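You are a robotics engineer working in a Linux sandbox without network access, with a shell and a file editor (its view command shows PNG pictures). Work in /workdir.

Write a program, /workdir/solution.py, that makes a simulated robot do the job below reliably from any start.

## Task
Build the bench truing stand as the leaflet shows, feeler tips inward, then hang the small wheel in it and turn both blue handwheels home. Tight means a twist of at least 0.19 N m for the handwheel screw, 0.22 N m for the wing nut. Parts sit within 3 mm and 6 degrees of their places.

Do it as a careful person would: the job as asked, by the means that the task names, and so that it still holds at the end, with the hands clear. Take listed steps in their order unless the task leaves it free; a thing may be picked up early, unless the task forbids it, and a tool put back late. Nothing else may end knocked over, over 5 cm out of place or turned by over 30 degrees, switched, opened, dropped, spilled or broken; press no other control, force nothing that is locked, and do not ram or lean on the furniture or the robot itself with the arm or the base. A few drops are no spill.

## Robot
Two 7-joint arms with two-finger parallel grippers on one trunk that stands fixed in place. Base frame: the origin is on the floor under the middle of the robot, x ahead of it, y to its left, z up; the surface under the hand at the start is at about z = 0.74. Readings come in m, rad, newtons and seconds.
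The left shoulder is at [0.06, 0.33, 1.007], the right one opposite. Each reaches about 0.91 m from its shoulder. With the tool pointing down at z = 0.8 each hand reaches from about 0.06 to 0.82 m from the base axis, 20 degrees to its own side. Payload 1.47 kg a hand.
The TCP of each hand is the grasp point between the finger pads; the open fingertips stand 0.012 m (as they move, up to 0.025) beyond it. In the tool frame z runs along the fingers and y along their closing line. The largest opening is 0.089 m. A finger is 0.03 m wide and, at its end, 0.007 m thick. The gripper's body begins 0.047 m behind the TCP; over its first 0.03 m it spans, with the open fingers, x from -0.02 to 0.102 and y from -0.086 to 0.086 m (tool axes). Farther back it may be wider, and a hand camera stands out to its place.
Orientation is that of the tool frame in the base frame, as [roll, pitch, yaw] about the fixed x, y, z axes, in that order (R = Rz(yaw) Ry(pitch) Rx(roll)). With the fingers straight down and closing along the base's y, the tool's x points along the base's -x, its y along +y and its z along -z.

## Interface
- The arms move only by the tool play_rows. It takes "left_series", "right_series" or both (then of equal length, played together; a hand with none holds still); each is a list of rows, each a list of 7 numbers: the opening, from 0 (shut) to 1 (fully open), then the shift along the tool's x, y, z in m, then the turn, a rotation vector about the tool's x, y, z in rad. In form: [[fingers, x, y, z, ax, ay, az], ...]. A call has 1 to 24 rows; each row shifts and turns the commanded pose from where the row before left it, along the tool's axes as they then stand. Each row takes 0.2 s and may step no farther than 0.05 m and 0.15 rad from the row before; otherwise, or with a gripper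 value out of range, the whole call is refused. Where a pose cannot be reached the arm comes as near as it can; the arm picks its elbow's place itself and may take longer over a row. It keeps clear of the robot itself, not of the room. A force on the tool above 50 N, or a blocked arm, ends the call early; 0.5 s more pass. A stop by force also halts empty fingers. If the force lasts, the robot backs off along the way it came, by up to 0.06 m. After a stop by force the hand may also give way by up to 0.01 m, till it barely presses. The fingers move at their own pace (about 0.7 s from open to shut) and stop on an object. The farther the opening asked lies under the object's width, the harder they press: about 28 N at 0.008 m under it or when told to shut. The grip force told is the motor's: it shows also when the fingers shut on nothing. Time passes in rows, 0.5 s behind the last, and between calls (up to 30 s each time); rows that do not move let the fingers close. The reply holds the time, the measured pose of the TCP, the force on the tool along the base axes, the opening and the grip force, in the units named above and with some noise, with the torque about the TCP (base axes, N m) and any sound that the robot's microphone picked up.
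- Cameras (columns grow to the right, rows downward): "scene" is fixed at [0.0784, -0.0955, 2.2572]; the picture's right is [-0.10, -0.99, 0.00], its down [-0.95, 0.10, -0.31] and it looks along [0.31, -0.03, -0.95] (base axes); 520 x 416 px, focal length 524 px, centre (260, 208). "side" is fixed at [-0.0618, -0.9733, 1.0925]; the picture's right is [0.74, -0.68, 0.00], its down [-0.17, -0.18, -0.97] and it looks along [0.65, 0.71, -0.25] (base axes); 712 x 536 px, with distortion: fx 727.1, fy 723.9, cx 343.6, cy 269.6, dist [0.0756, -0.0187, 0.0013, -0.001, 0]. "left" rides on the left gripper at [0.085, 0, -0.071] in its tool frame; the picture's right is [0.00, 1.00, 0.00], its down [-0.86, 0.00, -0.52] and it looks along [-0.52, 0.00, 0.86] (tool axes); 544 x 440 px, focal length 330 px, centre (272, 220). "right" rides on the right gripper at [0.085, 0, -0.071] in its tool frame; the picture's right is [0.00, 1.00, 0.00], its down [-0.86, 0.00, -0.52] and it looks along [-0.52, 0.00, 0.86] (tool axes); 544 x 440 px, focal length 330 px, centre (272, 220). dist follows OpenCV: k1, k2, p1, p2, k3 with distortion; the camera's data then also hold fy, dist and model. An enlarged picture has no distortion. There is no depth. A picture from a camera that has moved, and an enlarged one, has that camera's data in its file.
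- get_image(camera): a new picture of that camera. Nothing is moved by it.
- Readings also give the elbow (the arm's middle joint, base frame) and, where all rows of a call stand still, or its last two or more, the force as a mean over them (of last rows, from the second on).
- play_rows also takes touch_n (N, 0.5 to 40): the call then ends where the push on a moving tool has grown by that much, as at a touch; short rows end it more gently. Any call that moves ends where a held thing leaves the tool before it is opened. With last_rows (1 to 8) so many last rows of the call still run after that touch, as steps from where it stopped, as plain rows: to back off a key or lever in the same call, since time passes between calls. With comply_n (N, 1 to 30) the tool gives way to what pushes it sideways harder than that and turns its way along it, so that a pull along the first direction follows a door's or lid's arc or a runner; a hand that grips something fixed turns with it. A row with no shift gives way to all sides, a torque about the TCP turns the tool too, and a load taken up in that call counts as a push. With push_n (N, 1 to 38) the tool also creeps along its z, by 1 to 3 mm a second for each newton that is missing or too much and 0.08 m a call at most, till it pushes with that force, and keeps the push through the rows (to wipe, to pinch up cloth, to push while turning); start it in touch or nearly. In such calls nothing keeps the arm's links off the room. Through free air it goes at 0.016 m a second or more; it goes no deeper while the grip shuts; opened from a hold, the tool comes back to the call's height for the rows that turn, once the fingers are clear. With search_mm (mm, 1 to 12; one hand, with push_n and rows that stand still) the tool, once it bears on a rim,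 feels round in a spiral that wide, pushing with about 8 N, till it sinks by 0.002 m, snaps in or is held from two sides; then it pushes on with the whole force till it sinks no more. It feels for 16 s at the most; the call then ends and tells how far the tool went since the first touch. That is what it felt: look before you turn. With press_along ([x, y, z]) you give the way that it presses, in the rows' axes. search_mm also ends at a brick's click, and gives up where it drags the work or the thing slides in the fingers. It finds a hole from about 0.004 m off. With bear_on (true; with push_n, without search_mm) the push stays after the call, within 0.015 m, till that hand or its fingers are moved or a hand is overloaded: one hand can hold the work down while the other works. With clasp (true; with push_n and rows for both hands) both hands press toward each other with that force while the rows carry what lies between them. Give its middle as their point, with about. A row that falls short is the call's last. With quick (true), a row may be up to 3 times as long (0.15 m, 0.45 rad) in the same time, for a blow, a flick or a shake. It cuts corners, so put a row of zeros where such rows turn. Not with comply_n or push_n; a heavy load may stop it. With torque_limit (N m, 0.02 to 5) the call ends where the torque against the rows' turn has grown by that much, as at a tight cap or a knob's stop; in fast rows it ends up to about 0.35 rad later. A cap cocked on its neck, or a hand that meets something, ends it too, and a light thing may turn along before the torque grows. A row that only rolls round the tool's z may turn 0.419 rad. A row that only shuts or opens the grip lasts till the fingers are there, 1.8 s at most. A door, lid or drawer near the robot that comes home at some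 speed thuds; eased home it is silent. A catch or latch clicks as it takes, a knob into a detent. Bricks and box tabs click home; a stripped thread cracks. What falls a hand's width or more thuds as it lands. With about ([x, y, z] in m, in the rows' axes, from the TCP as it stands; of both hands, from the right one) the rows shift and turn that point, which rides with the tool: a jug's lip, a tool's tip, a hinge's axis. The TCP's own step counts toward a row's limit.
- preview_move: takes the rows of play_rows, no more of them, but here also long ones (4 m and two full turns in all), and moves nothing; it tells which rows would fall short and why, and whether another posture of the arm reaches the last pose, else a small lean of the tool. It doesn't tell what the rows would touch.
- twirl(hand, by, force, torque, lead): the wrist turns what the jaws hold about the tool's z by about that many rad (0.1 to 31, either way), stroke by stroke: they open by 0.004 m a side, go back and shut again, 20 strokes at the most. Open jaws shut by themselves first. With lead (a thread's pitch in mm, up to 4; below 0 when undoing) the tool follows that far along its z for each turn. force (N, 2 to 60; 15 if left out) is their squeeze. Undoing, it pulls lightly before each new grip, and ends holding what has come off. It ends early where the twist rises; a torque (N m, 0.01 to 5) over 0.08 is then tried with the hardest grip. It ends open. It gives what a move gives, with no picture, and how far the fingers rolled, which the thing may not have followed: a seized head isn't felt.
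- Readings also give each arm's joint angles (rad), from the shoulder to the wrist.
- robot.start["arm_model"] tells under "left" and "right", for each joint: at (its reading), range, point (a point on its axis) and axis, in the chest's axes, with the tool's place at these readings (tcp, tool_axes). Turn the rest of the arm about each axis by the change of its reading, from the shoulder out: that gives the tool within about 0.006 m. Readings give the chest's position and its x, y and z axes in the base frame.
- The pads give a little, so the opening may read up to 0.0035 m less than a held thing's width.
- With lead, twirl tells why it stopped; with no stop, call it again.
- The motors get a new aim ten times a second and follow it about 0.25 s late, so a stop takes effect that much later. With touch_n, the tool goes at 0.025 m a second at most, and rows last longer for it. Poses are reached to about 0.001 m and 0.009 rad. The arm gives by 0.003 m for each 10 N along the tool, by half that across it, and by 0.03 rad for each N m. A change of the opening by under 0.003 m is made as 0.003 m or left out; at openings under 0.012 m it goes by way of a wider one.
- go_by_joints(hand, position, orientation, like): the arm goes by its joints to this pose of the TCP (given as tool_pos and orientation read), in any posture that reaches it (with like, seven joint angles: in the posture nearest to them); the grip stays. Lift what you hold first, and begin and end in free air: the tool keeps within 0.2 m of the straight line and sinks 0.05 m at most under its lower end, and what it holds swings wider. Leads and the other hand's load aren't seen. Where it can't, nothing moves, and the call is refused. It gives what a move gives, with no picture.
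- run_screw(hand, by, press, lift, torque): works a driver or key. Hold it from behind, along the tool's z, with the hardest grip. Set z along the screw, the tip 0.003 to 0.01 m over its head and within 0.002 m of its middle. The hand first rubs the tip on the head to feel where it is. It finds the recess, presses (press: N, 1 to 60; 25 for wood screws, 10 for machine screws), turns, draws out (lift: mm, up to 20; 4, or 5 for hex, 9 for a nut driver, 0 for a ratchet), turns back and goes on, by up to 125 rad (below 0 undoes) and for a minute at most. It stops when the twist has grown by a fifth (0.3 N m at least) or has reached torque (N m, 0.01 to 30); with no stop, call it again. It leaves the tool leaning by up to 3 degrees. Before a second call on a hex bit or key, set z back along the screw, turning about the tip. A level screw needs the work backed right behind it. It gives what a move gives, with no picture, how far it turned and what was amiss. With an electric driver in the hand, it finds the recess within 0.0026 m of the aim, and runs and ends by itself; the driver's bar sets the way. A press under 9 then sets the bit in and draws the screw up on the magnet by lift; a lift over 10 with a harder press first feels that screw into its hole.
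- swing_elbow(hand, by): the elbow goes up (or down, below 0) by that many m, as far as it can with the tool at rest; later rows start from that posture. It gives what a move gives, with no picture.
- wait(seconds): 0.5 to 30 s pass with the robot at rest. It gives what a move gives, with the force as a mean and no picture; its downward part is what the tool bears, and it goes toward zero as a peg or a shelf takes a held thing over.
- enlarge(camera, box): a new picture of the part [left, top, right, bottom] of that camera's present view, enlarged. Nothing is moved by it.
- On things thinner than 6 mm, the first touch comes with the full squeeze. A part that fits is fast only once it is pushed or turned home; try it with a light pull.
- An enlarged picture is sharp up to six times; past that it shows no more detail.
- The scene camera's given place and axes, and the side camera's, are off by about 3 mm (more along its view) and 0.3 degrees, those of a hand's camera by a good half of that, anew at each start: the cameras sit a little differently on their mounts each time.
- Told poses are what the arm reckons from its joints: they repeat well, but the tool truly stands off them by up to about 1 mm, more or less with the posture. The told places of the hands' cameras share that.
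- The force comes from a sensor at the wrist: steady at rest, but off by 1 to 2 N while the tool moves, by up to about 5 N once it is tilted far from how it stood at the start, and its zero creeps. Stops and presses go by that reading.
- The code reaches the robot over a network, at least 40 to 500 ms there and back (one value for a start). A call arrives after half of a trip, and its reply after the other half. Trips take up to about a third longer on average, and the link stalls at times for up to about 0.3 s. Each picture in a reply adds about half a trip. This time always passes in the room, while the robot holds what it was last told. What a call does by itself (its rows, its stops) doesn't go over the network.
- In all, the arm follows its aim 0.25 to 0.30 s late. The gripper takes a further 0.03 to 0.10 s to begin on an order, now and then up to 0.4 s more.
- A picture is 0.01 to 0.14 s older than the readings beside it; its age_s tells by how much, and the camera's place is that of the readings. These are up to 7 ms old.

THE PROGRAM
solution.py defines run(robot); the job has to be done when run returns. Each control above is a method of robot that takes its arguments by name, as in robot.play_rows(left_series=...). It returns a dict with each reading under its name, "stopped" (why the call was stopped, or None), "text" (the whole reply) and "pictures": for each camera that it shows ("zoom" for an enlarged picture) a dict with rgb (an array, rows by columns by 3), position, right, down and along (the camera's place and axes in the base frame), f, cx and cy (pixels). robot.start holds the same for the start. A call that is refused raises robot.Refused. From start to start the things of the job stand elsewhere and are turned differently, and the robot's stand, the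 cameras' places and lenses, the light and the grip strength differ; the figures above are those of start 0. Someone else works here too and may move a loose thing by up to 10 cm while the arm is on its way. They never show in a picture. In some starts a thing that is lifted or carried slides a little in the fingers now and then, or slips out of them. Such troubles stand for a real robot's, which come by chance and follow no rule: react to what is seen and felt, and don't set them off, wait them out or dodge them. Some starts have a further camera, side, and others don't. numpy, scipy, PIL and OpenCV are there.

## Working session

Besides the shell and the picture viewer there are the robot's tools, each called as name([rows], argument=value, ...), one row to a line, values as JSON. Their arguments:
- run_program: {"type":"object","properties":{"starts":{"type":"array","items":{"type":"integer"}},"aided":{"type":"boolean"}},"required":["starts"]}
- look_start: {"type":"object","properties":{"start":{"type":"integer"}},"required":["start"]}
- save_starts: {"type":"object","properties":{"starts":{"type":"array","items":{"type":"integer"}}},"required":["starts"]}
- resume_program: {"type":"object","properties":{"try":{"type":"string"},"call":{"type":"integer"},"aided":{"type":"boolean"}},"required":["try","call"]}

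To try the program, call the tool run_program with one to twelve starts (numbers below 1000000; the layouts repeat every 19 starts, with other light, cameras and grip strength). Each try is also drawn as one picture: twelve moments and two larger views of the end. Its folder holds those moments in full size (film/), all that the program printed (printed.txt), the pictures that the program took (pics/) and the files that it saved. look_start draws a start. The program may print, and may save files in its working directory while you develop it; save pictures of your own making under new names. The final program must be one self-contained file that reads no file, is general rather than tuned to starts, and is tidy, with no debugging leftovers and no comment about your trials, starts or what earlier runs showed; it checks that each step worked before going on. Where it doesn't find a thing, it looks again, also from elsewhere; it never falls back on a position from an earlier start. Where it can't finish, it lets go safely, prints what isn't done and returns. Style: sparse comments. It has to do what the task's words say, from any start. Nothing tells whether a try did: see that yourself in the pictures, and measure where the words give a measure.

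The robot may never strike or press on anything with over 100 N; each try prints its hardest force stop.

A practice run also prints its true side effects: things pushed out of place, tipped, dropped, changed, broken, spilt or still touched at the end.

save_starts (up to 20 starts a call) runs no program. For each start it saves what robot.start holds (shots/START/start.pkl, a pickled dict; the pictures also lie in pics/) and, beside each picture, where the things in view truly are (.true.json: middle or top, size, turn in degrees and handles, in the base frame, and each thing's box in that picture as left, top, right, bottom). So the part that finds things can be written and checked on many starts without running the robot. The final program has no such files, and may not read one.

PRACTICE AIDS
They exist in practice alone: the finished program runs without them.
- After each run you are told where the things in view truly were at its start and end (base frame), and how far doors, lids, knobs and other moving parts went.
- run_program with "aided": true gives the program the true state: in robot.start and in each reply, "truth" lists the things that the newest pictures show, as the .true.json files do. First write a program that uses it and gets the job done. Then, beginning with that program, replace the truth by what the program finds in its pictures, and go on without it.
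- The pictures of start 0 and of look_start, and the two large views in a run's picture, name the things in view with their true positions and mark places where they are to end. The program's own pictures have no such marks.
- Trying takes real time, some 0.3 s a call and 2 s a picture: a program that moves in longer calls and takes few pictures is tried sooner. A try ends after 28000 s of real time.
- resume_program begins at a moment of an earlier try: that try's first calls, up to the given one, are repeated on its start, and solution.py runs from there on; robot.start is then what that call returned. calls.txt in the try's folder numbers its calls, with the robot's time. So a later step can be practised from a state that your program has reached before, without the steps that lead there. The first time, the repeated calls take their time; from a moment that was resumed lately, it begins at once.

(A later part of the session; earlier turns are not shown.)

```bash
cd /workdir && cat src/a_head.py src/b_shape.py src/c_hand.py
```

```text
"""Builds the bench truing stand, hangs the wheel in it and turns the handwheels home.

Lengths are in mm and poses are 4x4 matrices in the base frame; only the robot's own calls use metres.
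"""
import itertools

import cv2
import numpy as np
from scipy import fft
from scipy.spatial.transform import Rotation

TABLE = 740.0
X, Y, Z = np.eye(3)
PI = np.pi
rad = np.radians


class Trouble(Exception):
    """A step did not work."""


# ---------------------------------------------------------------- poses

def unit(v):
    v = np.asarray(v, float)
    return v / max(np.linalg.norm(v), 1e-9)


def norm(v):
    return float(np.linalg.norm(v))


def pose(p=(0, 0, 0), R=None):
    T = np.eye(4)
    T[:3, 3] = p
    if R is not None:
        T[:3, :3] = R
    return T


def shift(x=0.0, y=0.0, z=0.0):
    return pose((x, y, z))


def turn(axis, angle=1.0):
    return pose(R=Rotation.from_rotvec(np.asarray(axis, float) * angle).as_matrix())


def level(x, y, z, yaw):
    return shift(x, y, z) @ turn(Z, yaw)


def frame(p, z, x):
    z = unit(z)
    x = unit(x - z * np.dot(x, z))
    return pose(p, np.column_stack([x, np.cross(z, x), z]))


def inv(T):
    return pose(-T[:3, :3].T @ T[:3, 3], T[:3, :3].T)


def apply(T, P):
    return np.asarray(P, float) @ T[:3, :3].T + T[:3, 3]


def rotvec(R):
    return Rotation.from_matrix(R[:3, :3]).as_rotvec()


def yaw_of(v):
    return float(np.arctan2(v[1], v[0]))


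def heading(yaw):
    return np.array([np.cos(yaw), np.sin(yaw), 0.0])


def wrap(a, period=2 * PI):
    return (a + period / 2) % period - period / 2


def angle(a, b):
    return float(np.arccos(np.clip(np.dot(unit(a), unit(b)), -1, 1)))


def moved(T, d):
    return pose(T[:3, 3] + d, T[:3, :3])


def turned(T, rv, point):
    return pose(point) @ turn(rv) @ pose(-np.asarray(point)) @ T


def apart(A, B):
    return norm(A[:3, 3] - B[:3, 3]), norm(rotvec(A[:3, :3].T @ B[:3, :3]))


# ---------------------------------------------------------------- shapes

ALONG_X = frame((0, 0, 0), X, Y)
ALONG_Y = frame((0, 0, 0), -Y, X)


class Piece:
    """A convex solid and its edges: rows of start, end, the two faces' normals, and 'only as outline'."""

    def __init__(self, corners, planes, edges, colour, hull=None):
        self.corners, self.planes, self.edges, self.colour, self.hull = corners, planes, edges, colour, hull


def block(x0, x1, y0, y1, z0, z1):
    """A box, as the matrix that maps the cube from -1 to 1 onto it."""
    return pose(((x0 + x1) / 2, (y0 + y1) / 2, (z0 + z1) / 2), np.diag([x1 - x0, y1 - y0, z1 - z0]) / 2)


def room(moving, fixed, cap=40.0):
    """For each of the moving boxes about the least distance from the fixed ones; below 0 where they overlap."""
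    A, B = (np.ascontiguousarray(M.reshape(-1, 4, 4)[:, :3].transpose(1, 2, 0), np.float32) for M in (moving, fixed))
    least, near = np.full(A.shape[2], cap, np.float32), True
    for a, b in zip(A, B):
        near = near & (np.abs(a[3, :, None] - b[3]) - np.abs(b[:3]).sum(0) < cap + np.abs(a[:3]).sum(0)[:, None])
    i, j = np.nonzero(near)
    A, B = A[..., i], B[..., j]
    a, b = np.linalg.norm(A[:, :3], axis=0), np.linalg.norm(B[:, :3], axis=0)
    R = np.einsum('kin,kjn->ijn', A[:, :3] / a, B[:, :3] / b)
    t, S = np.einsum('kin,kn->in', A[:, :3] / a, B[:, 3] - A[:, 3]), np.abs(R)
    faces = np.maximum(np.abs(t) - a - (S * b).sum(1), np.abs((R * t[:, None]).sum(0)) - b - (S * a[:, None]).sum(0))
    p, q, a, t = [1, 2, 0], [2, 0, 1], a[:, None], t[:, None]
    edges = np.abs(t[q] * R[p] - t[p] * R[q]) - a[p] * S[q] - a[q] * S[p] - b[p] * S[:, q] - b[q] * S[:, p]
    edges = np.where(S < 0.999, edges / np.sqrt(np.maximum(1 - S * S, 1e-3)), -1e3)
    np.minimum.at(least, i, np.maximum(faces.max(0), edges.max((0, 1))))
    return least.reshape(moving.shape[:-2])


def prism(outline, z0, z1, colour, T=None, taper=1.0, upper=None, smooth=False, drawn=True):
    T = np.eye(4) if T is None else T
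    outline = np.asarray(outline, float)
    n, middle, after = len(outline), outline.mean(0), np.roll(outline, -1, 0)
    upper = middle + (outline - middle) * taper if upper is None else np.asarray(upper, float)
    if np.sum(outline[:, 0] * after[:, 1] - outline[:, 1] * after[:, 0]) < 0:
        outline, upper = outline[::-1], upper[::-1]
    low, top = apply(T, np.c_[outline, np.full(n, z0)]), apply(T, np.c_[upper, np.full(n, z1)])
    low2, top2 = np.roll(low, -1, 0), np.roll(top, -1, 0)
    sides = np.cross(low2 - low, top - low)
    sides /= np.linalg.norm(sides, axis=1)[:, None]
    up = np.tile(T[:3, 2], (n, 1))
    normals, on = np.vstack([sides, -up[0], up[0]]), np.vstack([low, low[0], top[0]])
    edges = np.vstack([np.c_[low, low2, sides, -up, np.zeros(n)], np.c_[top, top2, sides, up, np.zeros(n)],
                       np.c_[low, top, sides, np.roll(sides, 1, 0), np.full(n, smooth)]])
    (x0, y0), (x1, y1) = outline.min(0), outline.max(0)
    return Piece(np.vstack([low, top]), np.c_[normals, np.sum(normals * on, 1)], edges[:3 * n * drawn], colour,
                 T @ block(x0, x1, y0, y1, z0, z1))


def oblong(x0, x1, y0, y1):
    return [(x0, y0), (x1, y0), (x1, y1), (x0, y1)]


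def box(x0, x1, y0, y1, z0, z1, colour, **more):
    return prism(oblong(x0, x1, y0, y1), z0, z1, colour, **more)


def circle(r, n, x=0.0, y=0.0, phase=0.0):
    a = phase + np.arange(n) * 2 * PI / n
    return np.c_[x + r * np.cos(a), y + r * np.sin(a)]


def rod(r, z0, z1, colour, x=0.0, y=0.0, n=20, **more):
    return prism(circle(r * (1 + 3.3 / n ** 2), n, x, y), z0, z1, colour, smooth=True, **more)


def mark(outline, z, colour, T=None, facing=1):
    """The rim of a hole in a flat face."""
    T = np.eye(4) if T is None else T
    a = apply(T, np.c_[outline, np.full(len(outline), z)])
    up = np.tile(facing * T[:3, 2], (len(a), 1))
    return Piece(a[:0], None, np.c_[a, np.roll(a, -1, 0), up, up, np.zeros(len(a))], colour)


def hoop(r0, r1, half, colour, n=36):
    pieces, a = [], np.arange(n + 1) * 2 * PI / n
    grow = 1 + 3.3 / n ** 2
    for i in range(n):
        u, v = np.array([np.cos(a[i:i + 2]), np.sin(a[i:i + 2])]).T * grow
        piece = prism([r0 * u, r1 * u, r1 * v, r0 * v], -half, half, colour)
        piece.edges = piece.edges[[1, 3, 5, 7]]
        pieces.append(piece)
    return pieces


class Shape:
    """A thing made of convex pieces, with points along its edges."""

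    def __init__(self, pieces, step=4.0):
        self.solids = [p for p in pieces if p.planes is not None]
        self.planes = np.vstack([p.planes for p in self.solids])
        self.starts = np.cumsum([0] + [len(p.planes) for p in self.solids[:-1]])
        self.corners = np.vstack([p.corners for p in self.solids])
        self.middle = (self.corners.min(0) + self.corners.max(0)) / 2
        self.radius = np.linalg.norm(self.corners - self.middle, axis=1).max()
        self.colour = pieces[0].colour
        main = np.vstack([p.corners for p in self.solids if p.colour == self.colour])
        self.core = (main.min(0) + main.max(0)) / 2
        edges = np.vstack([p.edges for p in pieces])
        colours = np.concatenate([[p.colour] * len(p.edges) for p in pieces])
        length = np.linalg.norm(edges[:, 3:6] - edges[:, :3], axis=1)
        count = np.maximum(1, np.round(length / step)).astype(int)
        self.index = np.repeat(np.arange(len(edges)), count)
        self.share = np.concatenate([(np.arange(k) + 0.5) / k for k in count])
        e = edges[self.index]
        P, n1, n2 = e[:, :3] + self.share[:, None] * (e[:, 3:6] - e[:, :3]), e[:, 6:9], e[:, 9:12]
        sharp = np.sum(n1 * n2, 1) < 0.5
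        beyond = self.depth(P + 0.4 * (n1 + n2)) < 0
        seam = (self.depth(P + 0.4 * n1 - 0.15 * n2) < 0) | (self.depth(P + 0.4 * n2 - 0.15 * n1) < 0)
        keep = ~(sharp & seam & ~beyond) & (self.depth(P) > -0.3)
        self.index, self.share, e = self.index[keep], self.share[keep], e[keep]
        self.points, self.n1, self.n2, self.smooth = P[keep], n1[keep], n2[keep], e[:, 12] > 0
        self.tangents = (e[:, 3:6] - e[:, :3]) / length[self.index, None]
        self.weights = np.minimum(1.0, (length / count)[self.index] / step)
        self.colours = colours[self.index]

    def depth(self, P):
        """About the distance of each point from the surface; below 0 inside."""
        d = P @ self.planes[:, :3].T - self.planes[:, 3]
        return np.maximum.reduceat(d, self.starts, axis=1).min(1)

    def hides(self, eye, P):
        ray = P - eye
        t = np.clip(ray @ (self.middle - eye) / np.sum(ray * ray, 1), 0, 1)
        near = np.linalg.norm(eye + t[:, None] * ray - self.middle, axis=1) < self.radius
        hidden = np.zeros(len(P), bool)
        if near.any():
            rate = (ray[near] @ self.planes[:, :3].T).astype(np.float32)
            t = (self.planes[:, 3] - self.planes[:, :3] @ eye).astype(np.float32) / np.where(rate == 0, 1e-9, rate)
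            enter = np.maximum.reduceat(np.where(rate < 0, t, 0), self.starts, axis=1)
            leave = np.minimum.reduceat(np.where(rate >= 0, t, 1), self.starts, axis=1)
            hidden[near] = (enter < leave).any(1)
        return hidden

# ---------------------------------------------------------------- the hand

WIDEST = 88.8
MOUNT = frame((85, 0, -71), (-0.518, 0, 0.8553), Y)
FINGER = Shape([box(-14.6, 14.6, 0, 2.24, -46, -3.5, 'black'),
                box(-14.6, 14.6, 0, 2.24, -3.5, -1.6, 'black', upper=oblong(-12.7, 12.7, 0, 2.24)),
                box(-15.26, 15.26, 2.24, 8.47, -47, -2.3, 'black', upper=oblong(-15.26, 15.26, 2.24, 6.88)),
                box(-15.26, 15.26, 2.24, 6.88, -2.3, 0, 'black', upper=oblong(-13, 13, 2.24, 6.88)),
                box(-7.1, 7.1, 2.24, 14.15, -47, -11.4, 'black'),
                box(-17, 17, -1, 30, -80, -46, 'black', drawn=False)], 2.0)
FINGER_ROOM = Shape([box(-17, 17, -1, 9.5, -50, 1, 'black'), box(-9, 9, 0, 16, -50, -9, 'black'),
                     box(-18, 18, -1, 50, -85, -46, 'black')], 50)


def tip(gap):
    """How far the fingertips stand beyond the TCP."""
    return np.sqrt(55 ** 2 - (gap / 2 - 8.935) ** 2) - 30.04


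def fingers(gap, shape=FINGER):
    return [(shape, turn(Z, a) @ shift(0, gap / 2, tip(gap))) for a in (0, PI)]


def hand_hull(gap):
    """Boxes round the hand; the first four are the fingers, the others carry a margin."""
    t, a, knuckle = tip(gap), gap / 2, 54 + 0.45 * gap - 0.0009 * gap ** 2
    pair = [block(-15.3, 15.3, a, a + 7.5, t - 47, t), block(-7, 7, a, a + 14, t - 47, t - 11)]
    return np.array([*pair, *(turn(Z, PI) @ pair),
                     block(-16, 16, -a - 25, a + 25, -60, t - 47), block(-12, 12, -knuckle, knuckle, -90, t - 55),
                     block(-27, 27, -52, 52, -120, -45), block(-38, 38, -48, 48, -180, -100),
                     block(-57, 0, -18, 18, -118, -78), block(-41, 41, -41, 41, -292, -180),
                     MOUNT @ block(-15, 15, -15, 15, -27, 3), block(30, 88, -8, 8, -127, -84)])
```

```bash
cd /workdir && cat src/c_parts.py
```

```text
# ---------------------------------------------------------------- the parts

class Kind:
    """A sort of thing: its shape, how it can lie, which turns leave it alike, and how it can be held."""

    def __init__(self, name, pieces, step, ups=(Z,), stored=None, parks=(), twins=(np.eye(4),), grips=(), centre=None,
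                 hull=None, lift=30.0, sway=0.0):
        self.name, self.shape, self.twins = name, Shape(pieces, step), np.array(twins)
        self.stored, self.lift, self.sway, self.round = stored, lift, sway, len(twins) > 2
        self.hull = np.array([p.hull for p in self.shape.solids] if hull is None else hull)
        self.centre = self.shape.middle if centre is None else np.array(centre, float)
        self.rests, self.parks = [self.resting(up) for up in ups], [self.resting(up) for up in parks]
        if stored:
            self.rests.insert(0, moved(self.resting(stored[0]), stored[1] * Z))
        self.grips = [g for g in grips if room(g.pose @ hand_hull(g.width + g.slack), self.hull).min() > 0 or self.round]

    def nearest(self, T, U):
        """That twin of the pose T which is turned most like U."""
        twins = T @ self.twins
        T = twins[np.argmax(np.sum(twins[:, :3, :3] * U[:3, :3], (1, 2)))]
        return frame(T[:3, 3], T[:3, 2], U[:3, 0]) if self.round else T

    def plain(self, T):
        """The same pose; that of a round thing on edge, with its x upward."""
        return frame(T[:3, 3], T[:3, 2], Z) if self.round and abs(T[2, 2]) < 0.97 else T

    def alike(self, T, U, off, twist):
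        core = pose(self.shape.core)
        return np.all(np.less(apart(self.nearest(T, U) @ core, U @ core), (off, twist)))

    def resting(self, up):
        """Its pose on the plane z = 0, with that direction of its own upward."""
        T = inv(frame(self.shape.core, up, X if abs(unit(up)[0]) < 0.7 else Z))
        return moved(T, -apply(T, self.shape.corners)[:, 2].min() * Z)


class Grip:
    """The tool's pose in the frame of a thing. Only one that `mounts` it suits its place on the stand."""

    def __init__(self, at, width, depth, cost, mounts, slack):
        self.pose, self.width, self.depth, self.cost, self.mounts, self.slack = at, width, depth, cost, mounts, slack


def grips(point, closing, down, width, depth, pitches=(0,), leans=(0,), cost=0.0, mounts=True, slack=14.0, edge=None):
    """Grips whose fingertips reach `depth` past the point.

    With `edge`, the point lies that far off the pads' middle, and it is their lowest corner that reaches so deep.
    """
    out = []
    for pitch, lean, y in itertools.product(rad(pitches), rad(leans), (closing, -closing)):
        z = apply(turn(closing, pitch), down)
        at = frame(point, z, np.cross(y, z)) @ turn(X, lean)
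        aside, reach = 0.0, depth
        if edge is not None:
            aside = -edge * (np.sign(np.dot(at[:3, 0], down)) if pitch else np.dot(y, closing))
            reach = (depth - (15.3 - edge) * abs(np.sin(pitch))) / np.cos(pitch)
        out.append(Grip(at @ shift(aside, 0, reach - tip(width)), width, depth, cost + 4 * abs(lean), mounts, slack))
    return out


def tilted(a, b, degrees):
    return a * np.cos(rad(degrees)) + b * np.sin(rad(degrees))


def spins(n):
    return [turn(Z, 2 * PI * k / n) for k in range(n)]


STUDS = ((-150, 60), (150, 60), (0, -80))
PLATE = 25.0

BASE = Kind('base', [
    box(-180, 180, 30, 90, 20, PLATE, 'green'), box(-25, 25, -100, 30, 20, PLATE, 'green'),
    box(-50, 50, -15, 15, 20, PLATE, 'green'), box(-189.5, 189.5, -109.5, 109.5, 0, 20, 'wood'),
    *(rod(4, PLATE, 44.5, 'steel', x, y, 10) for x, y in STUDS),
    *(rod(4, PLATE, 36.5, 'any', x, y, 10) for x, y in ((-105, 60), (105, 60), (0, -40)))], 8)

LEAN = shift(0, 0, 1) @ turn(Y, rad(31))
LEAFLET = Kind('leaflet', [box(0, 2, -210, 210, 0, 308, 'paper', T=LEAN)], 15,
               hull=[LEAN @ block(-3, 5, -212, 212, 0, 311), LEAN @ block(0, 90, -140, 140, 0, 311),
                     block(60, 190, -140, 140, 0, 100), block(0, 190, -212, 212, 0, 4)])

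TRAY = Kind('tray', [
    box(-110, 110, -57.5, 57.5, 0, 10, 'wood'),
    *(rod(11, 10, 28, 'wood', -88.5, y, 8, drawn=False) for y in (-28, 28)),
    *(rod(3.5, 10, 21, 'wood', x, y, 6, drawn=False) for x in (-24.5, 30.5, 85.5) for y in (-28, 28))], 8)

CRADLE = Kind('cradle', [box(-30, 62, -30, 30, 0, 4, 'wood'), box(10, 57, -21, 21, 4, 36, 'wood')], 8)

CHOCK = Kind('chock', [box(-51, 51, -76, 76, 0, 10, 'wood'), box(-27, 27, -70, 70, 10, 43, 'wood')], 8)

UPRIGHT = Kind('upright', [
    box(-88, 22, -20, 20, 0, 5.7, 'green'), box(-73.6, -68.5, -12.9, 12.9, 5.7, 137.5, 'green'),
    prism(circle(14.4, 6, 0, 150), -80, -62.4, 'green', ALONG_X), box(-103, -97.2, -17.8, 17.8, 118, 145.4, 'green'),
    box(-102.9, -73.6, -12.7, 12.7, 112, 118, 'green'),
    *(box(-103, -97.2, s * 4.6, s * 17.8, 145.4, 151.8, 'green') for s in (1, -1)),
    *(box(-103, -97.2, s * 4.6, s * 17.8, 151.8, 165.7, 'green', upper=oblong(-99.3, -97.1, s * 14, s * 18))
      for s in (1, -1)),
    *(mark(circle(4.55, 12, x), 5.7, 'green') for x in (0, -45)),
    mark(circle(7.1, 16, 0, 150), -62.4, 'green', ALONG_X)], 4,
    ups=(Z, Y, -Y, tilted(X, Z, 7), tilted(-X, -Z, 27)), parks=(Z,), centre=(-62, 0, 75),
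    grips=grips((-82.7, 0, 145), X, -Z, 40.6, 17, (0, -15, 15, -30, 30, -45, 45, -60, 60))
    + grips((-71, 0, 85), Y, -Z, 25.8, 10, (-110, -90, -70, -55, 55, 70, 90, 110), cost=1, mounts=False))

BAR = Kind('gauge bar', [
    box(-13.9, 13.9, -16, 68, 0, 5.2, 'black'), box(-45.9, 45.9, 68, 91.6, 0, 5.2, 'black'),
    *(box(x - 9.6, x + 9.6, 70.4, 89.6, 5.2, 21.3, 'black') for x in (-35, 35)),
    *(mark(circle(7.6, 4, x, 80, PI / 4), 21.3, 'black') for x in (-35, 35)),
    *(mark(circle(4.65, 12, 0, y), 5.2, 'black') for y in (0, 40))], 3,
    ups=(Z, tilted(-Z, Y, 10)), parks=(Z,), centre=(0, 58, 5),
    grips=grips((0, 22, 5), X, -Z, 28, 4.2) + grips((0, 50, 5), X, -Z, 28, 4.2, cost=2)
    + sum((grips((x, 80, 17), X, -Z, 20, 4, (0, -15, 15, -25, 25), cost=4) for x in (-35, 35)), []))

WASHER = Kind('washer', [rod(11.9, 0, 2, 'steel', n=28), mark(circle(5, 16), 2, 'steel')], 2, stored=(Z, 18),
              twins=spins(24),
              grips=grips((0, 0, 1), Y, -Z, 24, 4, slack=12)
              + grips((0, 0, 1), Y, -Z, 24, 5.5, (10, 20), cost=0.5, slack=12, edge=7)
              + grips((0, 0, 1), Y, -Z, 24, 0.4, cost=4, slack=8))

WING = np.array([(7, 2.5), (12, 4.2), (19.8, 14.1), (18.9, 20.7), (13.1, 21.65), (6.1, 11)])
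NUT = Kind('wing nut', [
    rod(7.8, 0, 11, 'brass'), mark(circle(4.7, 12), 0, 'brass', facing=-1), mark(circle(4.7, 12), 11, 'brass'),
    *(prism(WING * (s, 1), -1.57, 1.57, 'brass', ALONG_Y) for s in (1, -1))], 1.5,
    ups=(Y, tilted(Y, X, 15), tilted(Y, -X, 15), Z, tilted(Y, -Z, 32), -Z), parks=(Z, Y),
    twins=spins(2), centre=(0, 0, 8), sway=0.42,
    grips=grips((0, 0, 17), Y, -Z, 3.1, 3.5, slack=11)
    + grips((0, 0, 21), X, -Y, 39.6, 6.9, mounts=False, slack=11)
    + grips((0, 0, 21), X, -Y, 39.4, 6.9, leans=(-5, 5, -10, 10, -15, 15), cost=0.5, mounts=False, slack=11)
    + grips((0, 0, 17.4), X, -Y, 39.6, 6.9, (0, -10, 10, -20, 20, -30, 30), cost=1, mounts=False, slack=8, edge=9)
    + grips((0, 0, 10.8), Z, -Y, 21.6, 6.9, leans=(0, -7, 7, -15, 15), cost=1, mounts=False, slack=9)
    + sum((grips((s * 3.9, 0, 11.9), tilted(s * X, Z, 38), -Y, 34.4, 6.9, (0, -10, 10, -20, 20, -30, 30), cost=2,
                 mounts=False, slack=9, edge=6) for s in (1, -1)), []))

FEELER = Kind('feeler', [
    box(-4.8, 4.8, -4.8, 4.8, 0, 69.6, 'red'), rod(3, 4.8, 14, 'steel', 0, 61, 10, T=ALONG_X),
    rod(3, 14, 18.5, 'steel', 0, 61, 10, T=ALONG_X, taper=0.3)], 2.5,
    ups=(Z, Y, -Y, X, tilted(-X, Z, 12)), parks=(Z,), centre=(0, 0, 35), lift=35.0,
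    grips=grips((0, 0, 60), Y, -Z, 10, 10, (0, -15, 15, -25, 25, -35, 35, -50, 50))
    + grips((0, 0, 40), X, -Z, 10, 4, (-90, 90), cost=1, mounts=False))

LOBES = circle(1, 42) * (26.4 + 1.58 * np.cos(np.arange(42) * PI / 3))[:, None]
SCREW = Kind('handwheel', [
    prism(LOBES, -7, 7, 'blue', smooth=True), rod(8.9, 7, 9.2, 'blue', n=12), rod(6.6, 9.2, 47.5, 'any', n=16),
    rod(6.33, 47.5, 62, 'any', n=16), mark(circle(20, 24), -7, 'blue', facing=-1)], 3,
    ups=(tilted(X, -Z, 20), Z), stored=(X, 5.7), twins=spins(14), centre=(0, 0, 18),
    grips=grips((0, 0, 0), Y, Z, 54, 8, (0, -25, 25, -35, 35, -50, 50, -70, 70, -90, 90)))

WHEEL = Kind('wheel', [
    *hoop(101.8, 107, 12.7, 'black'), *hoop(98.7, 102.5, 7.8, 'black'), rod(11, -26, 26, 'any', n=12),
    *(rod(14.5, z, z + 8.6, 'any', n=12) for z in (26, -34.6)), rod(7.5, -45.3, 45.3, 'any', n=8),
    rod(3.8, -57.7, 57.7, 'any', n=8)], 8,
    ups=(tilted(Z, X, 24),), stored=(X, 10.5), twins=[a @ b for a in spins(18) for b in (np.eye(4), turn(X, PI))],
    hull=[*(T @ block(-104, 104, -28, 28, -13, 13) for T in spins(12)[:6]), block(-21, 21, -21, 21, -35, 35),
          block(-8, 8, -8, 8, -58, 58)], lift=50.0,
    grips=grips((102, 0, 0), Z, -X, 25.4, 13, (0, -20, 20, -40, 40)))

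KIT = {BASE: 1, LEAFLET: 1, TRAY: 1, UPRIGHT: 2, BAR: 1, WASHER: 3, NUT: 3, FEELER: 2, WHEEL: 1, SCREW: 2}
HOLDERS = {SCREW: CRADLE, WHEEL: CHOCK}


class Site:
    """A place on the base. The thing goes in against `axis` and first meets its mate `entry` before its seat.

    The camera watches `span` round the thing's point `focus`.
    """

    def __init__(self, kind, seat, entry, focus, span, axis=Z):
        self.kind, self.seat, self.entry, self.focus, self.span, self.axis = kind, seat, entry, focus, span, axis
        self.thing = None


def sites():
    sides = level(-150, 60, PLATE, PI), level(150, 60, PLATE, 0)
    return [*(Site(UPRIGHT, T, 19.5, (-25, 0, -10), 65) for T in sides),
            Site(BAR, shift(0, -80, PLATE), 19.5, (0, 30, -10), 70),
            *(Site(WASHER, shift(x, y, PLATE + 11.5), 8, (0, 0, -10), 40) for x, y in STUDS),
            *(Site(NUT, shift(x, y, 44.5), 0, (0, 0, -5), 40) for x, y in STUDS),
            *(Site(FEELER, level(x, 0, PLATE + 5.2, yaw), 16, (0, 0, 15), 55) for x, yaw in ((-35, 0), (35, PI))),
            Site(WHEEL, shift(0, 60, 175) @ ALONG_X, 22, (0, 0, 0), 95),
            *(Site(SCREW, T @ frame((-15, 0, 150), -X, Z), 14.5, (0, 0, 50), 55, T[:3, 0]) for T in sides)]
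```

```bash
cd /workdir && cat src/d_vision.py src/d_wfit.py src/e_chain.py
```

```text
# ---------------------------------------------------------------- pictures

class View:
    """A picture from a hand's camera."""

    def __init__(self, picture, side, mount, white, gap):
        self.side, self.tool, self.mount, self.gap = side, camera_of(picture) @ inv(MOUNT), mount, gap
        self.f, self.centre = float(picture['f']), np.array([picture['cx'], picture['cy']], float)
        self.image = cv2.GaussianBlur(np.asarray(picture['rgb'], np.float32), (0, 0), 0.6) / np.float32(white)
        self.size = np.array(self.image.shape[1::-1])
        self.maps = {}

    @property
    def pose(self):
        return self.tool @ self.mount

    @property
    def blocks(self):
        return [(shape, self.tool @ at) for shape, at in fingers(self.gap, FINGER_ROOM)]

    @property
    def eye(self):
        return self.pose[:3, 3]

    def project(self, P):
        Q = (np.asarray(P, float) - self.eye) @ self.pose[:3, :3]
        return self.centre + self.f * Q[..., :2] / np.maximum(Q[..., 2:], 1.0)

    def scale(self, p):
        return self.f / max(np.dot(p - self.eye, self.pose[:3, 2]), 20.0)

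    def on_plane(self, uv, z):
        uv = np.asarray(uv, float)
        ray = np.concatenate([(uv - self.centre) / self.f, np.ones(uv.shape[:-1] + (1,))], -1) @ self.pose[:3, :3].T
        return self.eye + ray * (z - self.eye[2]) / np.minimum(ray[..., 2:], -1e-3)

    def inside(self, uv, margin=0):
        return np.all((uv >= margin) & (uv <= self.size - margin), axis=-1)

    def shows(self, p, margin=0):
        return np.dot(p - self.eye, self.pose[:3, 2]) > 40 and self.inside(self.project(p), margin * self.scale(p))

    def likeness(self, colour):
        if colour not in self.maps:
            self.maps[colour] = colour_map(self.image, colour)
        return self.maps[colour]


def camera_of(picture):
    axes = np.column_stack([picture['right'], picture['down'], picture['along']])
    return pose(1000 * np.asarray(picture['position']), Rotation.from_matrix(axes).as_matrix())


def sample(image, uv):
    uv = (uv - 0.5).astype(np.float32)
    return cv2.remap(image, uv[..., 0], uv[..., 1], cv2.INTER_LINEAR, borderMode=cv2.BORDER_REPLICATE)


def ramp(x, a, b):
    return np.clip((x - a) / (b - a), 0, 1)


def colour_map(image, colour):
    """How much each pixel looks like that material, from 0 to 1; the bench's grey is about 128."""
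    r, g, b = np.log(np.moveaxis(image, 2, 0) + 6)
    if colour == 'green':
        return ramp(g - r, 0.06, 0.18) * ramp(g - b, -0.05, 0.05)
    if colour == 'red':
        return ramp((r - g) - np.abs(g - b), 0.2, 0.5)
    if colour == 'blue':
        return ramp(b - r, 0.25, 0.45) * ramp(b - g, 0.0, 0.1)
    if colour == 'brass':
        return ramp((g - b) - (r - g), 0.3, 0.55) * ramp(r - g, 0.0, 0.1)
    if colour == 'wood':
        return ramp(r - b, 0.2, 0.4) * ramp(r - g, 0.6, 0.45) * ramp(r - g, 0.05, 0.12)
    if colour == 'black':
        return ramp(np.maximum(np.maximum(r, g), b), 4.65, 4.25) * ramp(np.abs(r - b), 0.6, 0.35)
    if colour == 'paper':
        return ramp(g, 4.95, 5.2) * ramp(r - b, 0.4, 0.25)
    if colour == 'steel':
        return ramp(np.abs(r - b), 0.4, 0.2) * ramp(g - r, 0.18, 0.06) * ramp(g, 3.9, 4.3)
    return np.ones_like(g)


def white_of(pictures):
    """The colour of the grey bench in these pictures, over 128."""
    pixels = np.vstack([cv2.blur(np.asarray(p['rgb'], np.float32), (5, 5))[::4, ::4].reshape(-1, 3) for p in pictures])
    r, g, b = np.log(pixels.T + 1)
    grey = (pixels.max(1) > 55) & (pixels.max(1) < 235) & (np.abs(g - (r + b) / 2) < 0.07) & (b - r < 0.35)
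    if grey.sum() < 200:
        return np.ones(3)
    grey &= r - b <= np.percentile((r - b)[grey], 45)
    return np.median(pixels[grey], 0) / 128


def visible_edges(shape, T, view, others):
    """The numbers of the edge points in view, and for each 0 on a crease, 1 before the thing itself, 2 on its outline."""
    eye = apply(inv(T), view.eye)
    ray = eye - shape.points
    ray /= np.linalg.norm(ray, axis=1)[:, None]
    f1, f2 = np.sum(ray * shape.n1, 1), np.sum(ray * shape.n2, 1)
    outline = f1 * f2 < 0
    crease = (np.minimum(f1, f2) > 0.1) & ~shape.smooth
    i = np.flatnonzero(outline | crease)
    i = i[view.inside(view.project(apply(T, shape.points[i])), 3)]
    out = shape.n1[i] + shape.n2[i]
    lifted = shape.points[i] + 0.5 * ray[i] + 0.15 * out / np.linalg.norm(out, axis=1)[:, None]
    shown = ~shape.hides(eye, lifted)
    i, lifted = i[shown], lifted[shown]
    for other, at in others:
        shown = ~other.hides(apply(inv(at), view.eye), apply(inv(at) @ T, lifted))
        i, lifted = i[shown], lifted[shown]
    behind = lifted - 2 * shape.radius * ray[i]
    return i, outline[i] * (2 - shape.hides(eye, behind + (lifted - shape.points[i])))


def match_edges(shape, T, view, i, outline, reach):
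    """Looks across each edge for its picture: gives points, normals, offsets in pixels, strengths."""
    P = apply(T, shape.points[i])
    uv = view.project(P)
    along = view.project(P + 0.1 * shape.tangents[i] @ T[:3, :3].T) - uv
    stretch = np.linalg.norm(along, axis=1) + 1e-9
    along /= stretch[:, None]
    normal = along[:, ::-1] * (1, -1)
    outward = view.project(P + 0.1 * (shape.n1[i] + shape.n2[i]) @ T[:3, :3].T) - uv
    normal *= np.where(np.sum(normal * outward, 1) < 0, -1, 1)[:, None]
    scale = view.scale(P.mean(0))
    sigma = max(reach * scale, 1.0)
    pitch = max(0.5, sigma / 6)
    k = int(2.2 * sigma / pitch) + 6
    steps = np.arange(-k, k + 1) * pitch
    line = uv[:, None] + steps[None, :, None] * normal[:, None]
    profile = sum(sample(view.image, line + s * along[:, None]) for s in (-1.5, 0, 1.5)) / 3
    w = max(1, int(round(1 / pitch)))
    change = np.zeros(profile.shape[:2], np.float32)
    a, b = profile[:, 2 * w:], profile[:, :-2 * w]
    change[:, w:-w] = np.linalg.norm(a - b, axis=2) / (np.linalg.norm(a + b, axis=2) / 2 + 60)
    own = np.empty_like(change)
    for colour in set(shape.colours[i]):
        rows = shape.colours[i] == colour
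        own[rows] = sample(view.likeness(colour), line[rows])
    far = max(1, int(round(2 / pitch)))
    within, without = np.roll(own, far, 1), np.roll(own, -far, 1)
    plain = (outline == 2) & ~np.isin(shape.colours[i], ('any', 'steel'))
    fits = np.where(outline[:, None], (0.15 + 0.85 * within) * (1 - 0.6 * without * plain[:, None]),
                    0.05 + 0.35 * np.maximum(within, without))
    fits[outline == 1] *= 0.7
    strength = change ** 2 / (change ** 2 + 0.05 ** 2) * fits * view.inside(line, 1)
    peak = (change >= np.roll(change, 1, 1)) & (change > np.roll(change, -1, 1))
    peak[:, :far + 1] = peak[:, -far - 1:] = False
    best = np.argmax(peak * strength * np.sqrt(change) * np.exp(-0.5 * (steps / sigma) ** 2), 1)
    best = np.clip(best, 1, len(steps) - 2)
    rows = np.arange(len(i))
    lo, mid, hi = change[rows, best - 1], change[rows, best], change[rows, best + 1]
    offset = steps[best] + pitch * np.clip(0.5 * (lo - hi) / np.minimum(lo - 2 * mid + hi, -1e-6), -1, 1)
    weight = shape.weights[i] * np.minimum(1, stretch / (0.1 * scale))
    return P, normal, offset, (peak * strength)[rows, best], weight

def pulls(shape, T, view, seen, reach):
    """Edge points, how their misses change as they move, the misses, their trust, and the outline found and due."""
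    i, outline = seen
    P, normal, miss, strength, weight = match_edges(shape, T, view, i, outline, reach)
    scale = view.scale(P.mean(0))
    Q = (P - view.eye) @ view.pose[:3, :3]
    slope = view.f / Q[:, 2:] * np.c_[normal, -np.sum(normal * Q[:, :2], 1) / Q[:, 2]] @ view.pose[:3, :3].T
    sure = strength * weight / (1 + (miss / max(0.6 * reach * scale, 0.6)) ** 2) ** 2 / max(1, 0.24 * scale) ** 2
    due = weight * (outline == 2)
    return P, slope, miss, sure, np.array([np.sum((strength * due)[np.abs(miss) < max(1.2, 0.6 * scale)]), due.sum()])


def levers(P, slope, axes):
    return np.c_[slope @ axes[:3, :3], np.cross(P - axes[:3, 3], slope) @ axes[:3, :3]]


def nudge(step):
    return pose(step[:3]) @ turn(step[3:])


def fit(parts, T, views, spread, others=(), reaches=(3, 2, 1.3, 0.9, 0.6), axes=None):
    """Moves the parts, as one body at T, till their edges lie on those of the pictures.

    `spread` tells how far it may plausibly shift along and turn about the axes of the pose `axes`.
    Gives the pose and the share of its outline that the pictures bear out.
    """
    axes = pose(apply(T @ parts[0][1], parts[0][0].middle)) if axes is None else axes
    trust, gone, seen = 1 / np.square(spread), np.zeros(6), {}
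    for number, reach in enumerate(reaches):
        H, b, outline = np.diag(trust), -trust * gone, np.array([0.0, 8.0])
        for (v, view), (k, (shape, offset)) in itertools.product(enumerate(views), enumerate(parts)):
            if number % 3 == 0:
                rest = [(s, T @ at) for s, at in parts[:k] + parts[k + 1:]]
                seen[v, k] = visible_edges(shape, T @ offset, view, [*others, *rest, *view.blocks])
            if len(seen[v, k][0]) > 3:
                P, slope, miss, sure, share = pulls(shape, T @ offset, view, seen[v, k], reach)
                J = levers(P, slope, axes)
                H, b, outline = H + J.T @ (J * sure[:, None]), b + J.T @ (sure * miss), outline + share
        step = np.linalg.solve(H, b)
        T = axes @ nudge(step) @ inv(axes) @ T
        axes, gone = moved(axes, axes[:3, :3] @ step[:3]), gone + step
    return T, outline[0] / outline[1]


def adjust(things, views, mounts):
    """Fits the cameras' seats on the hands, the level things' places and each view's stance to all pictures at once."""
    sides, seats = list(mounts), dict(mounts)
    spread = [(1.7, 1.7, 2.5, 0.005, 0.005, 0.006)] * len(sides) + [(9, 9, 0.1, 0.002, 0.002, 0.1)] * len(things)
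    trust = 1 / np.square(spread + [(0.5, 0.5, 0.5, 0.001, 0.001, 0.001)] * len(views))
    gone = np.zeros(trust.shape)
    for reach in (5, 3.5, 2.5, 1.5, 1, 0.8, 0.8):
        H, b = np.diag(trust.ravel()), -(trust * gone).ravel()
        placed = [(t.kind.shape, t.pose) for t in things]
        for v, view in enumerate(views, len(spread)):
            for k, (shape, T) in enumerate(placed + [(s, view.tool @ at) for s, at in fingers(view.gap)]):
                loose = k < len(placed)
                seen = visible_edges(shape, T, view, placed[:k] + placed[k + 1:] + view.blocks if loose else ())
                if len(seen[0]) > 3 and shape.colour != 'paper':
                    P, slope, miss, sure, _ = pulls(shape, T, view, seen, reach if loose else reach / 2.5)
                    J = np.zeros((len(P), *trust.shape))
                    J[:, sides.index(view.side)] = -levers(P, slope, view.pose)
                    if loose:
                        J[:, len(sides) + k] = levers(P, slope, pose(things[k].middle))
                        J[:, v] = -levers(P, slope, view.tool)
                    J, sure = J.reshape(len(P), -1), sure * (1 if loose else 0.2)
                    H, b = H + J.T @ (J * sure[:, None]), b + J.T @ (sure * miss)
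        gone += (steps := np.linalg.solve(H, b).reshape(-1, 6))
        seats = {side: seats[side] @ nudge(step) for side, step in zip(sides, steps)}
        for thing, step in zip(things, steps[len(sides):]):
            thing.pose = pose(thing.middle) @ nudge(step) @ pose(-thing.middle) @ thing.pose
        for view, step in zip(views, steps[len(spread):]):
            view.tool, view.mount = view.tool @ nudge(step), seats[view.side]
    return seats


def alone(kind):
    return [(kind.shape, np.eye(4))]


def silhouette(shape, T, project, size, colour=None):
    """2 where the thing has that colour, 1 over the rest of it."""
    mask = np.zeros(size[::-1], np.uint8)
    corners = np.clip(16 * (project(apply(T, shape.corners)) - 0.5), -1e5, 1e5).astype(np.int32)
    outlines = np.split(corners, np.cumsum([len(piece.corners) for piece in shape.solids]))
    for value, k in sorted((1 + (piece.colour == colour), k) for k, piece in enumerate(shape.solids)):
        cv2.fillConvexPoly(mask, cv2.convexHull(outlines[k]), value, shift=4)
    return mask


def open_part(view, others, colour):
    """1 where the picture shows neither the fingers nor a known thing that could pass for this colour."""
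    mask = np.zeros(view.image.shape[:2], np.uint8)
    for shape, T in [*view.blocks, *((s, T) for s, T in others if {colour, 'paper'} & set(s.colours))]:
        mask |= silhouette(shape, T, view.project, view.size)
    return np.float32(1 - cv2.dilate(mask, np.ones((3, 3), np.uint8)))


def blobs(kind, view, free, z):
    """Patches of this kind's colour: their size against the thing's, and their place if they lie at height z."""
    mask = (view.likeness(kind.shape.colour) * free > 0.5).astype(np.uint8)
    _, _, stats, middles = cv2.connectedComponentsWithStats(cv2.morphologyEx(mask, cv2.MORPH_CLOSE, np.ones((3, 3))))
    places = view.on_plane(middles[1:] + 0.5, z)
    shares = [area / (view.scale(p) * kind.shape.radius) ** 2 for area, p in zip(stats[1:, 4], places)]
    return [(share, p) for p, share in zip(places, shares) if 0.04 < share < 5]


def sweep(kind, view, free, seed, rests, span, yaws=None, keep=2):
    """Tries each rest at each yaw within `span` of the seed, on a level plane laid into the picture."""
    shape = kind.shape
    cell = float(np.clip(shape.radius / 22, 0.7, 5))
    height = seed[2] + apply(rests[0], shape.core)[2]
    margin, reach = int(1.5 * shape.radius / cell) + 4, int(span / cell) + 1
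    grid = seed[:2] + cell * np.stack(np.meshgrid(*[np.arange(-margin - reach, margin + reach + 1)] * 2), 2)
    uv = view.project(np.dstack([grid, np.full(grid.shape[:2], height)]))
    blur = max(0.4 * cell * view.scale(seed), 0.3)
    flat = np.log(sample(cv2.GaussianBlur(view.image, (0, 0), blur), uv) + 25)
    slope = cv2.Sobel(flat, cv2.CV_32F, 1, 0) + 1j * cv2.Sobel(flat, cv2.CV_32F, 0, 1)
    grain = np.sum(slope ** 2, 2) / (np.sum(np.abs(slope) ** 2, 2) + 0.15)
    like = sample(cv2.GaussianBlur(view.likeness(shape.colour), (0, 0), blur), uv)
    size, side = [fft.next_fast_len(len(grid), True)] * 2, 2 * margin + 1
    field = fft.rfft2(np.float32([grain.real, grain.imag, like - 0.3] * (view.inside(uv, 2) * sample(free, uv))), size)

    def project(Q):
        return (view.on_plane(view.project(Q), height)[:, :2] - seed[:2]) / cell + margin + 0.5

    found, step = [], 4.5 * cell / shape.radius
    for number, rest in enumerate(rests):
        period = 2 * PI / np.sum(kind.twins[:, :3, :3] @ rest[2, :3] @ rest[2, :3] > 0.9999)
        for yaw in np.arange(0, period, step) if yaws is None else yaws:
            T = level(*seed, yaw) @ rest
            whole = silhouette(shape, T, project, (side, side), shape.colour).astype(np.float32)
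            mask, soft = np.maximum(whole - 1, 0), cv2.GaussianBlur(np.sqrt(whole), (0, 0), 1.0)
            rim = cv2.Sobel(soft, cv2.CV_32F, 1, 0) + 1j * cv2.Sobel(soft, cv2.CV_32F, 0, 1)
            rim = rim ** 2 / (np.abs(rim) + 1e-3) / (np.abs(rim).sum() + 1)
            halo = cv2.dilate(mask, np.ones((7, 7))) - mask
            fill = mask / (mask.sum() + 1) - 0.7 * halo / (halo.sum() + 1)
            template = fft.rfft2(np.float32([rim.real, rim.imag, fill]), size)
            response = fft.irfft2(np.sum(field * template.conj(), 0), size)[:2 * reach + 1, :2 * reach + 1].copy()
            for _ in range(keep if span > 2 * shape.radius else 1):
                _, score, _, at = cv2.minMaxLoc(response)
                found.append((score - 0.01 * number, moved(T, cell * np.r_[np.array(at) - reach, 0])))
                cv2.circle(response, at, int(shape.radius / cell), -1, -1)
    best = []
    for score, T in sorted(found, key=lambda c: -c[0]):
        if len(best) < keep and not any(kind.alike(T, U, 0.5 * shape.radius, 0.5) for _, U in best):
            best.append((score, T))
    if yaws is None:
        for k, (_, T) in enumerate(best):
            p = np.r_[apply(T, shape.core)[:2], seed[2]]
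            best[k] = sweep(kind, view, free, p, [moved(T, -p)], 6 * cell, step * np.linspace(-0.9, 0.9, 7), 1)[0]
    return best
# ---------------------------------------------------------------- kinematics

class Chain:
    """One arm's kinematics, for many poses at once."""

    def __init__(self, model, chest):
        self.at, self.limits = np.array(model['at']), np.array(model['range'])
        self.axes = np.array(model['axis']) @ chest[:3, :3].T
        self.points = apply(chest, 1000 * np.array(model['point']))
        self.tool = chest @ pose(1000 * np.array(model['tcp']), np.array(model['tool_axes']).T)
        self.shoulder = self.points[1]
        self.points[6] += self.axes[6] * np.dot(self.points[5] - self.points[6], self.axes[6])
        K = np.cross(np.eye(3), self.axes[:, None])
        self.skew = K, K @ K

    def forward(self, Q):
        T, axes, points = np.tile(np.eye(4), (len(Q), 1, 1)), [], []
        R, p = T[:, :3, :3], T[:, :3, 3]
        for j, a in enumerate((Q - self.at).T[..., None, None]):
            axes.append(R @ self.axes[j])
            points.append(R @ self.points[j] + p)
            R = R @ (np.eye(3) + np.sin(a) * self.skew[0][j] + (1 - np.cos(a)) * self.skew[1][j])
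            p = points[-1] - R @ self.points[j]
        T[:, :3, :3], T[:, :3, 3] = R, p
        return T @ self.tool, np.stack(axes, 1), np.stack(points, 1)

    def solve(self, tools):
        """Joints with the elbow up, the strain of that posture (infinite out of reach), and the joints' places."""
        p, z = tools[:, :3, 3], tools[:, :3, 2]
        out = p - 247 * z - self.shoulder
        spread = np.hypot(out[:, 0], out[:, 1])
        far = np.clip(np.hypot(spread - 70, out[:, 2]), 150, 640)
        Q, todo = np.zeros((len(p), 7)), np.arange(len(p))
        Q[:, 0] = np.arctan2(out[:, 1], out[:, 0]) * self.axes[0, 2]
        Q[:, 1] = np.arctan2(spread - 70, out[:, 2]) - np.arccos((far ** 2 - 34400) / (596 * far)) - 0.18
        Q[:, 3] = 3.54 - np.arccos((212000 - far ** 2) / 209200)
        Q[:, 5] = PI - Q[:, 1] - Q[:, 3]
        stiffness = np.diag([1, 1, 8, 1, 1, 1]) * 0.002
        for _ in range(20):
            T, axes, points = self.forward(Q[todo])
            error = np.c_[(p[todo] - T[:, :3, 3]) / 300, z[todo] - T[:, :3, 2]]
            J = np.concatenate([np.cross(axes, T[:, None, :3, 3] - points) / 300,
                                np.cross(axes, T[:, None, :3, 2])], 2)[:, :6]
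            step = np.linalg.solve(J @ J.transpose(0, 2, 1) + stiffness, J @ error[..., None])[..., 0]
            Q[todo, :6] += step / np.maximum(1, np.abs(step).max(1, keepdims=True) / 0.4)
            Q[:, 3] = np.maximum(Q[:, 3], 0.5)
            todo = todo[np.abs(error).max(1) > 0.001]
            if not len(todo):
                break
        T, axes, points = self.forward(Q)
        x0, x1 = T[:, :3, 0], tools[:, :3, 0]
        Q[:, 6] = np.arctan2(np.sum(np.cross(x0, x1) * axes[:, 6], 1), np.sum(x0 * x1, 1))
        spare = np.minimum(Q - self.limits[:, 0], self.limits[:, 1] - Q)
        spare[:, 3] = np.minimum(spare[:, 3], Q[:, 3] - 0.5)
        spare = spare[:, :6].min(1)
        strain = ramp(spare, 0.5, 0.1) + 0.5 * ramp(np.abs(Q[:, 5]), 0.5, 0.1) + ramp(np.abs(Q[:, 4]), 1.9, 2.6)
        strain[spare < 0.1] = strain[todo] = np.inf
        return Q, strain, points

    def swivel(self, q):
        """How far the elbow leans out of the upright plane through shoulder and wrist."""
        points = self.forward(q[None])[2][0] - self.shoulder
        return angle(np.cross(points[5], Z), np.cross(points[5], points[3]))


def glide(A, B, shares, laps=0):
    """Poses on the straight way from A to B; the roll about the tool's z takes so many extra laps."""
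    tip = np.cross(A[:3, 2], B[:3, 2])
    tip = unit(tip) * angle(A[:3, 2], B[:3, 2])
    roll = rotvec((turn(tip) @ A)[:3, :3].T @ B[:3, :3])[2] + 2 * PI * laps
    s = np.asarray(shares, float)[:, None]
    T = np.tile(np.eye(4), (len(s), 1, 1))
    T[:, :3, :3] = (Rotation.from_rotvec(s * tip) * Rotation.from_matrix(A[:3, :3])
                    * Rotation.from_rotvec(s * roll * Z)).as_matrix()
    T[:, :3, 3] = A[:3, 3] + s * (B[:3, 3] - A[:3, 3])
    return T
```

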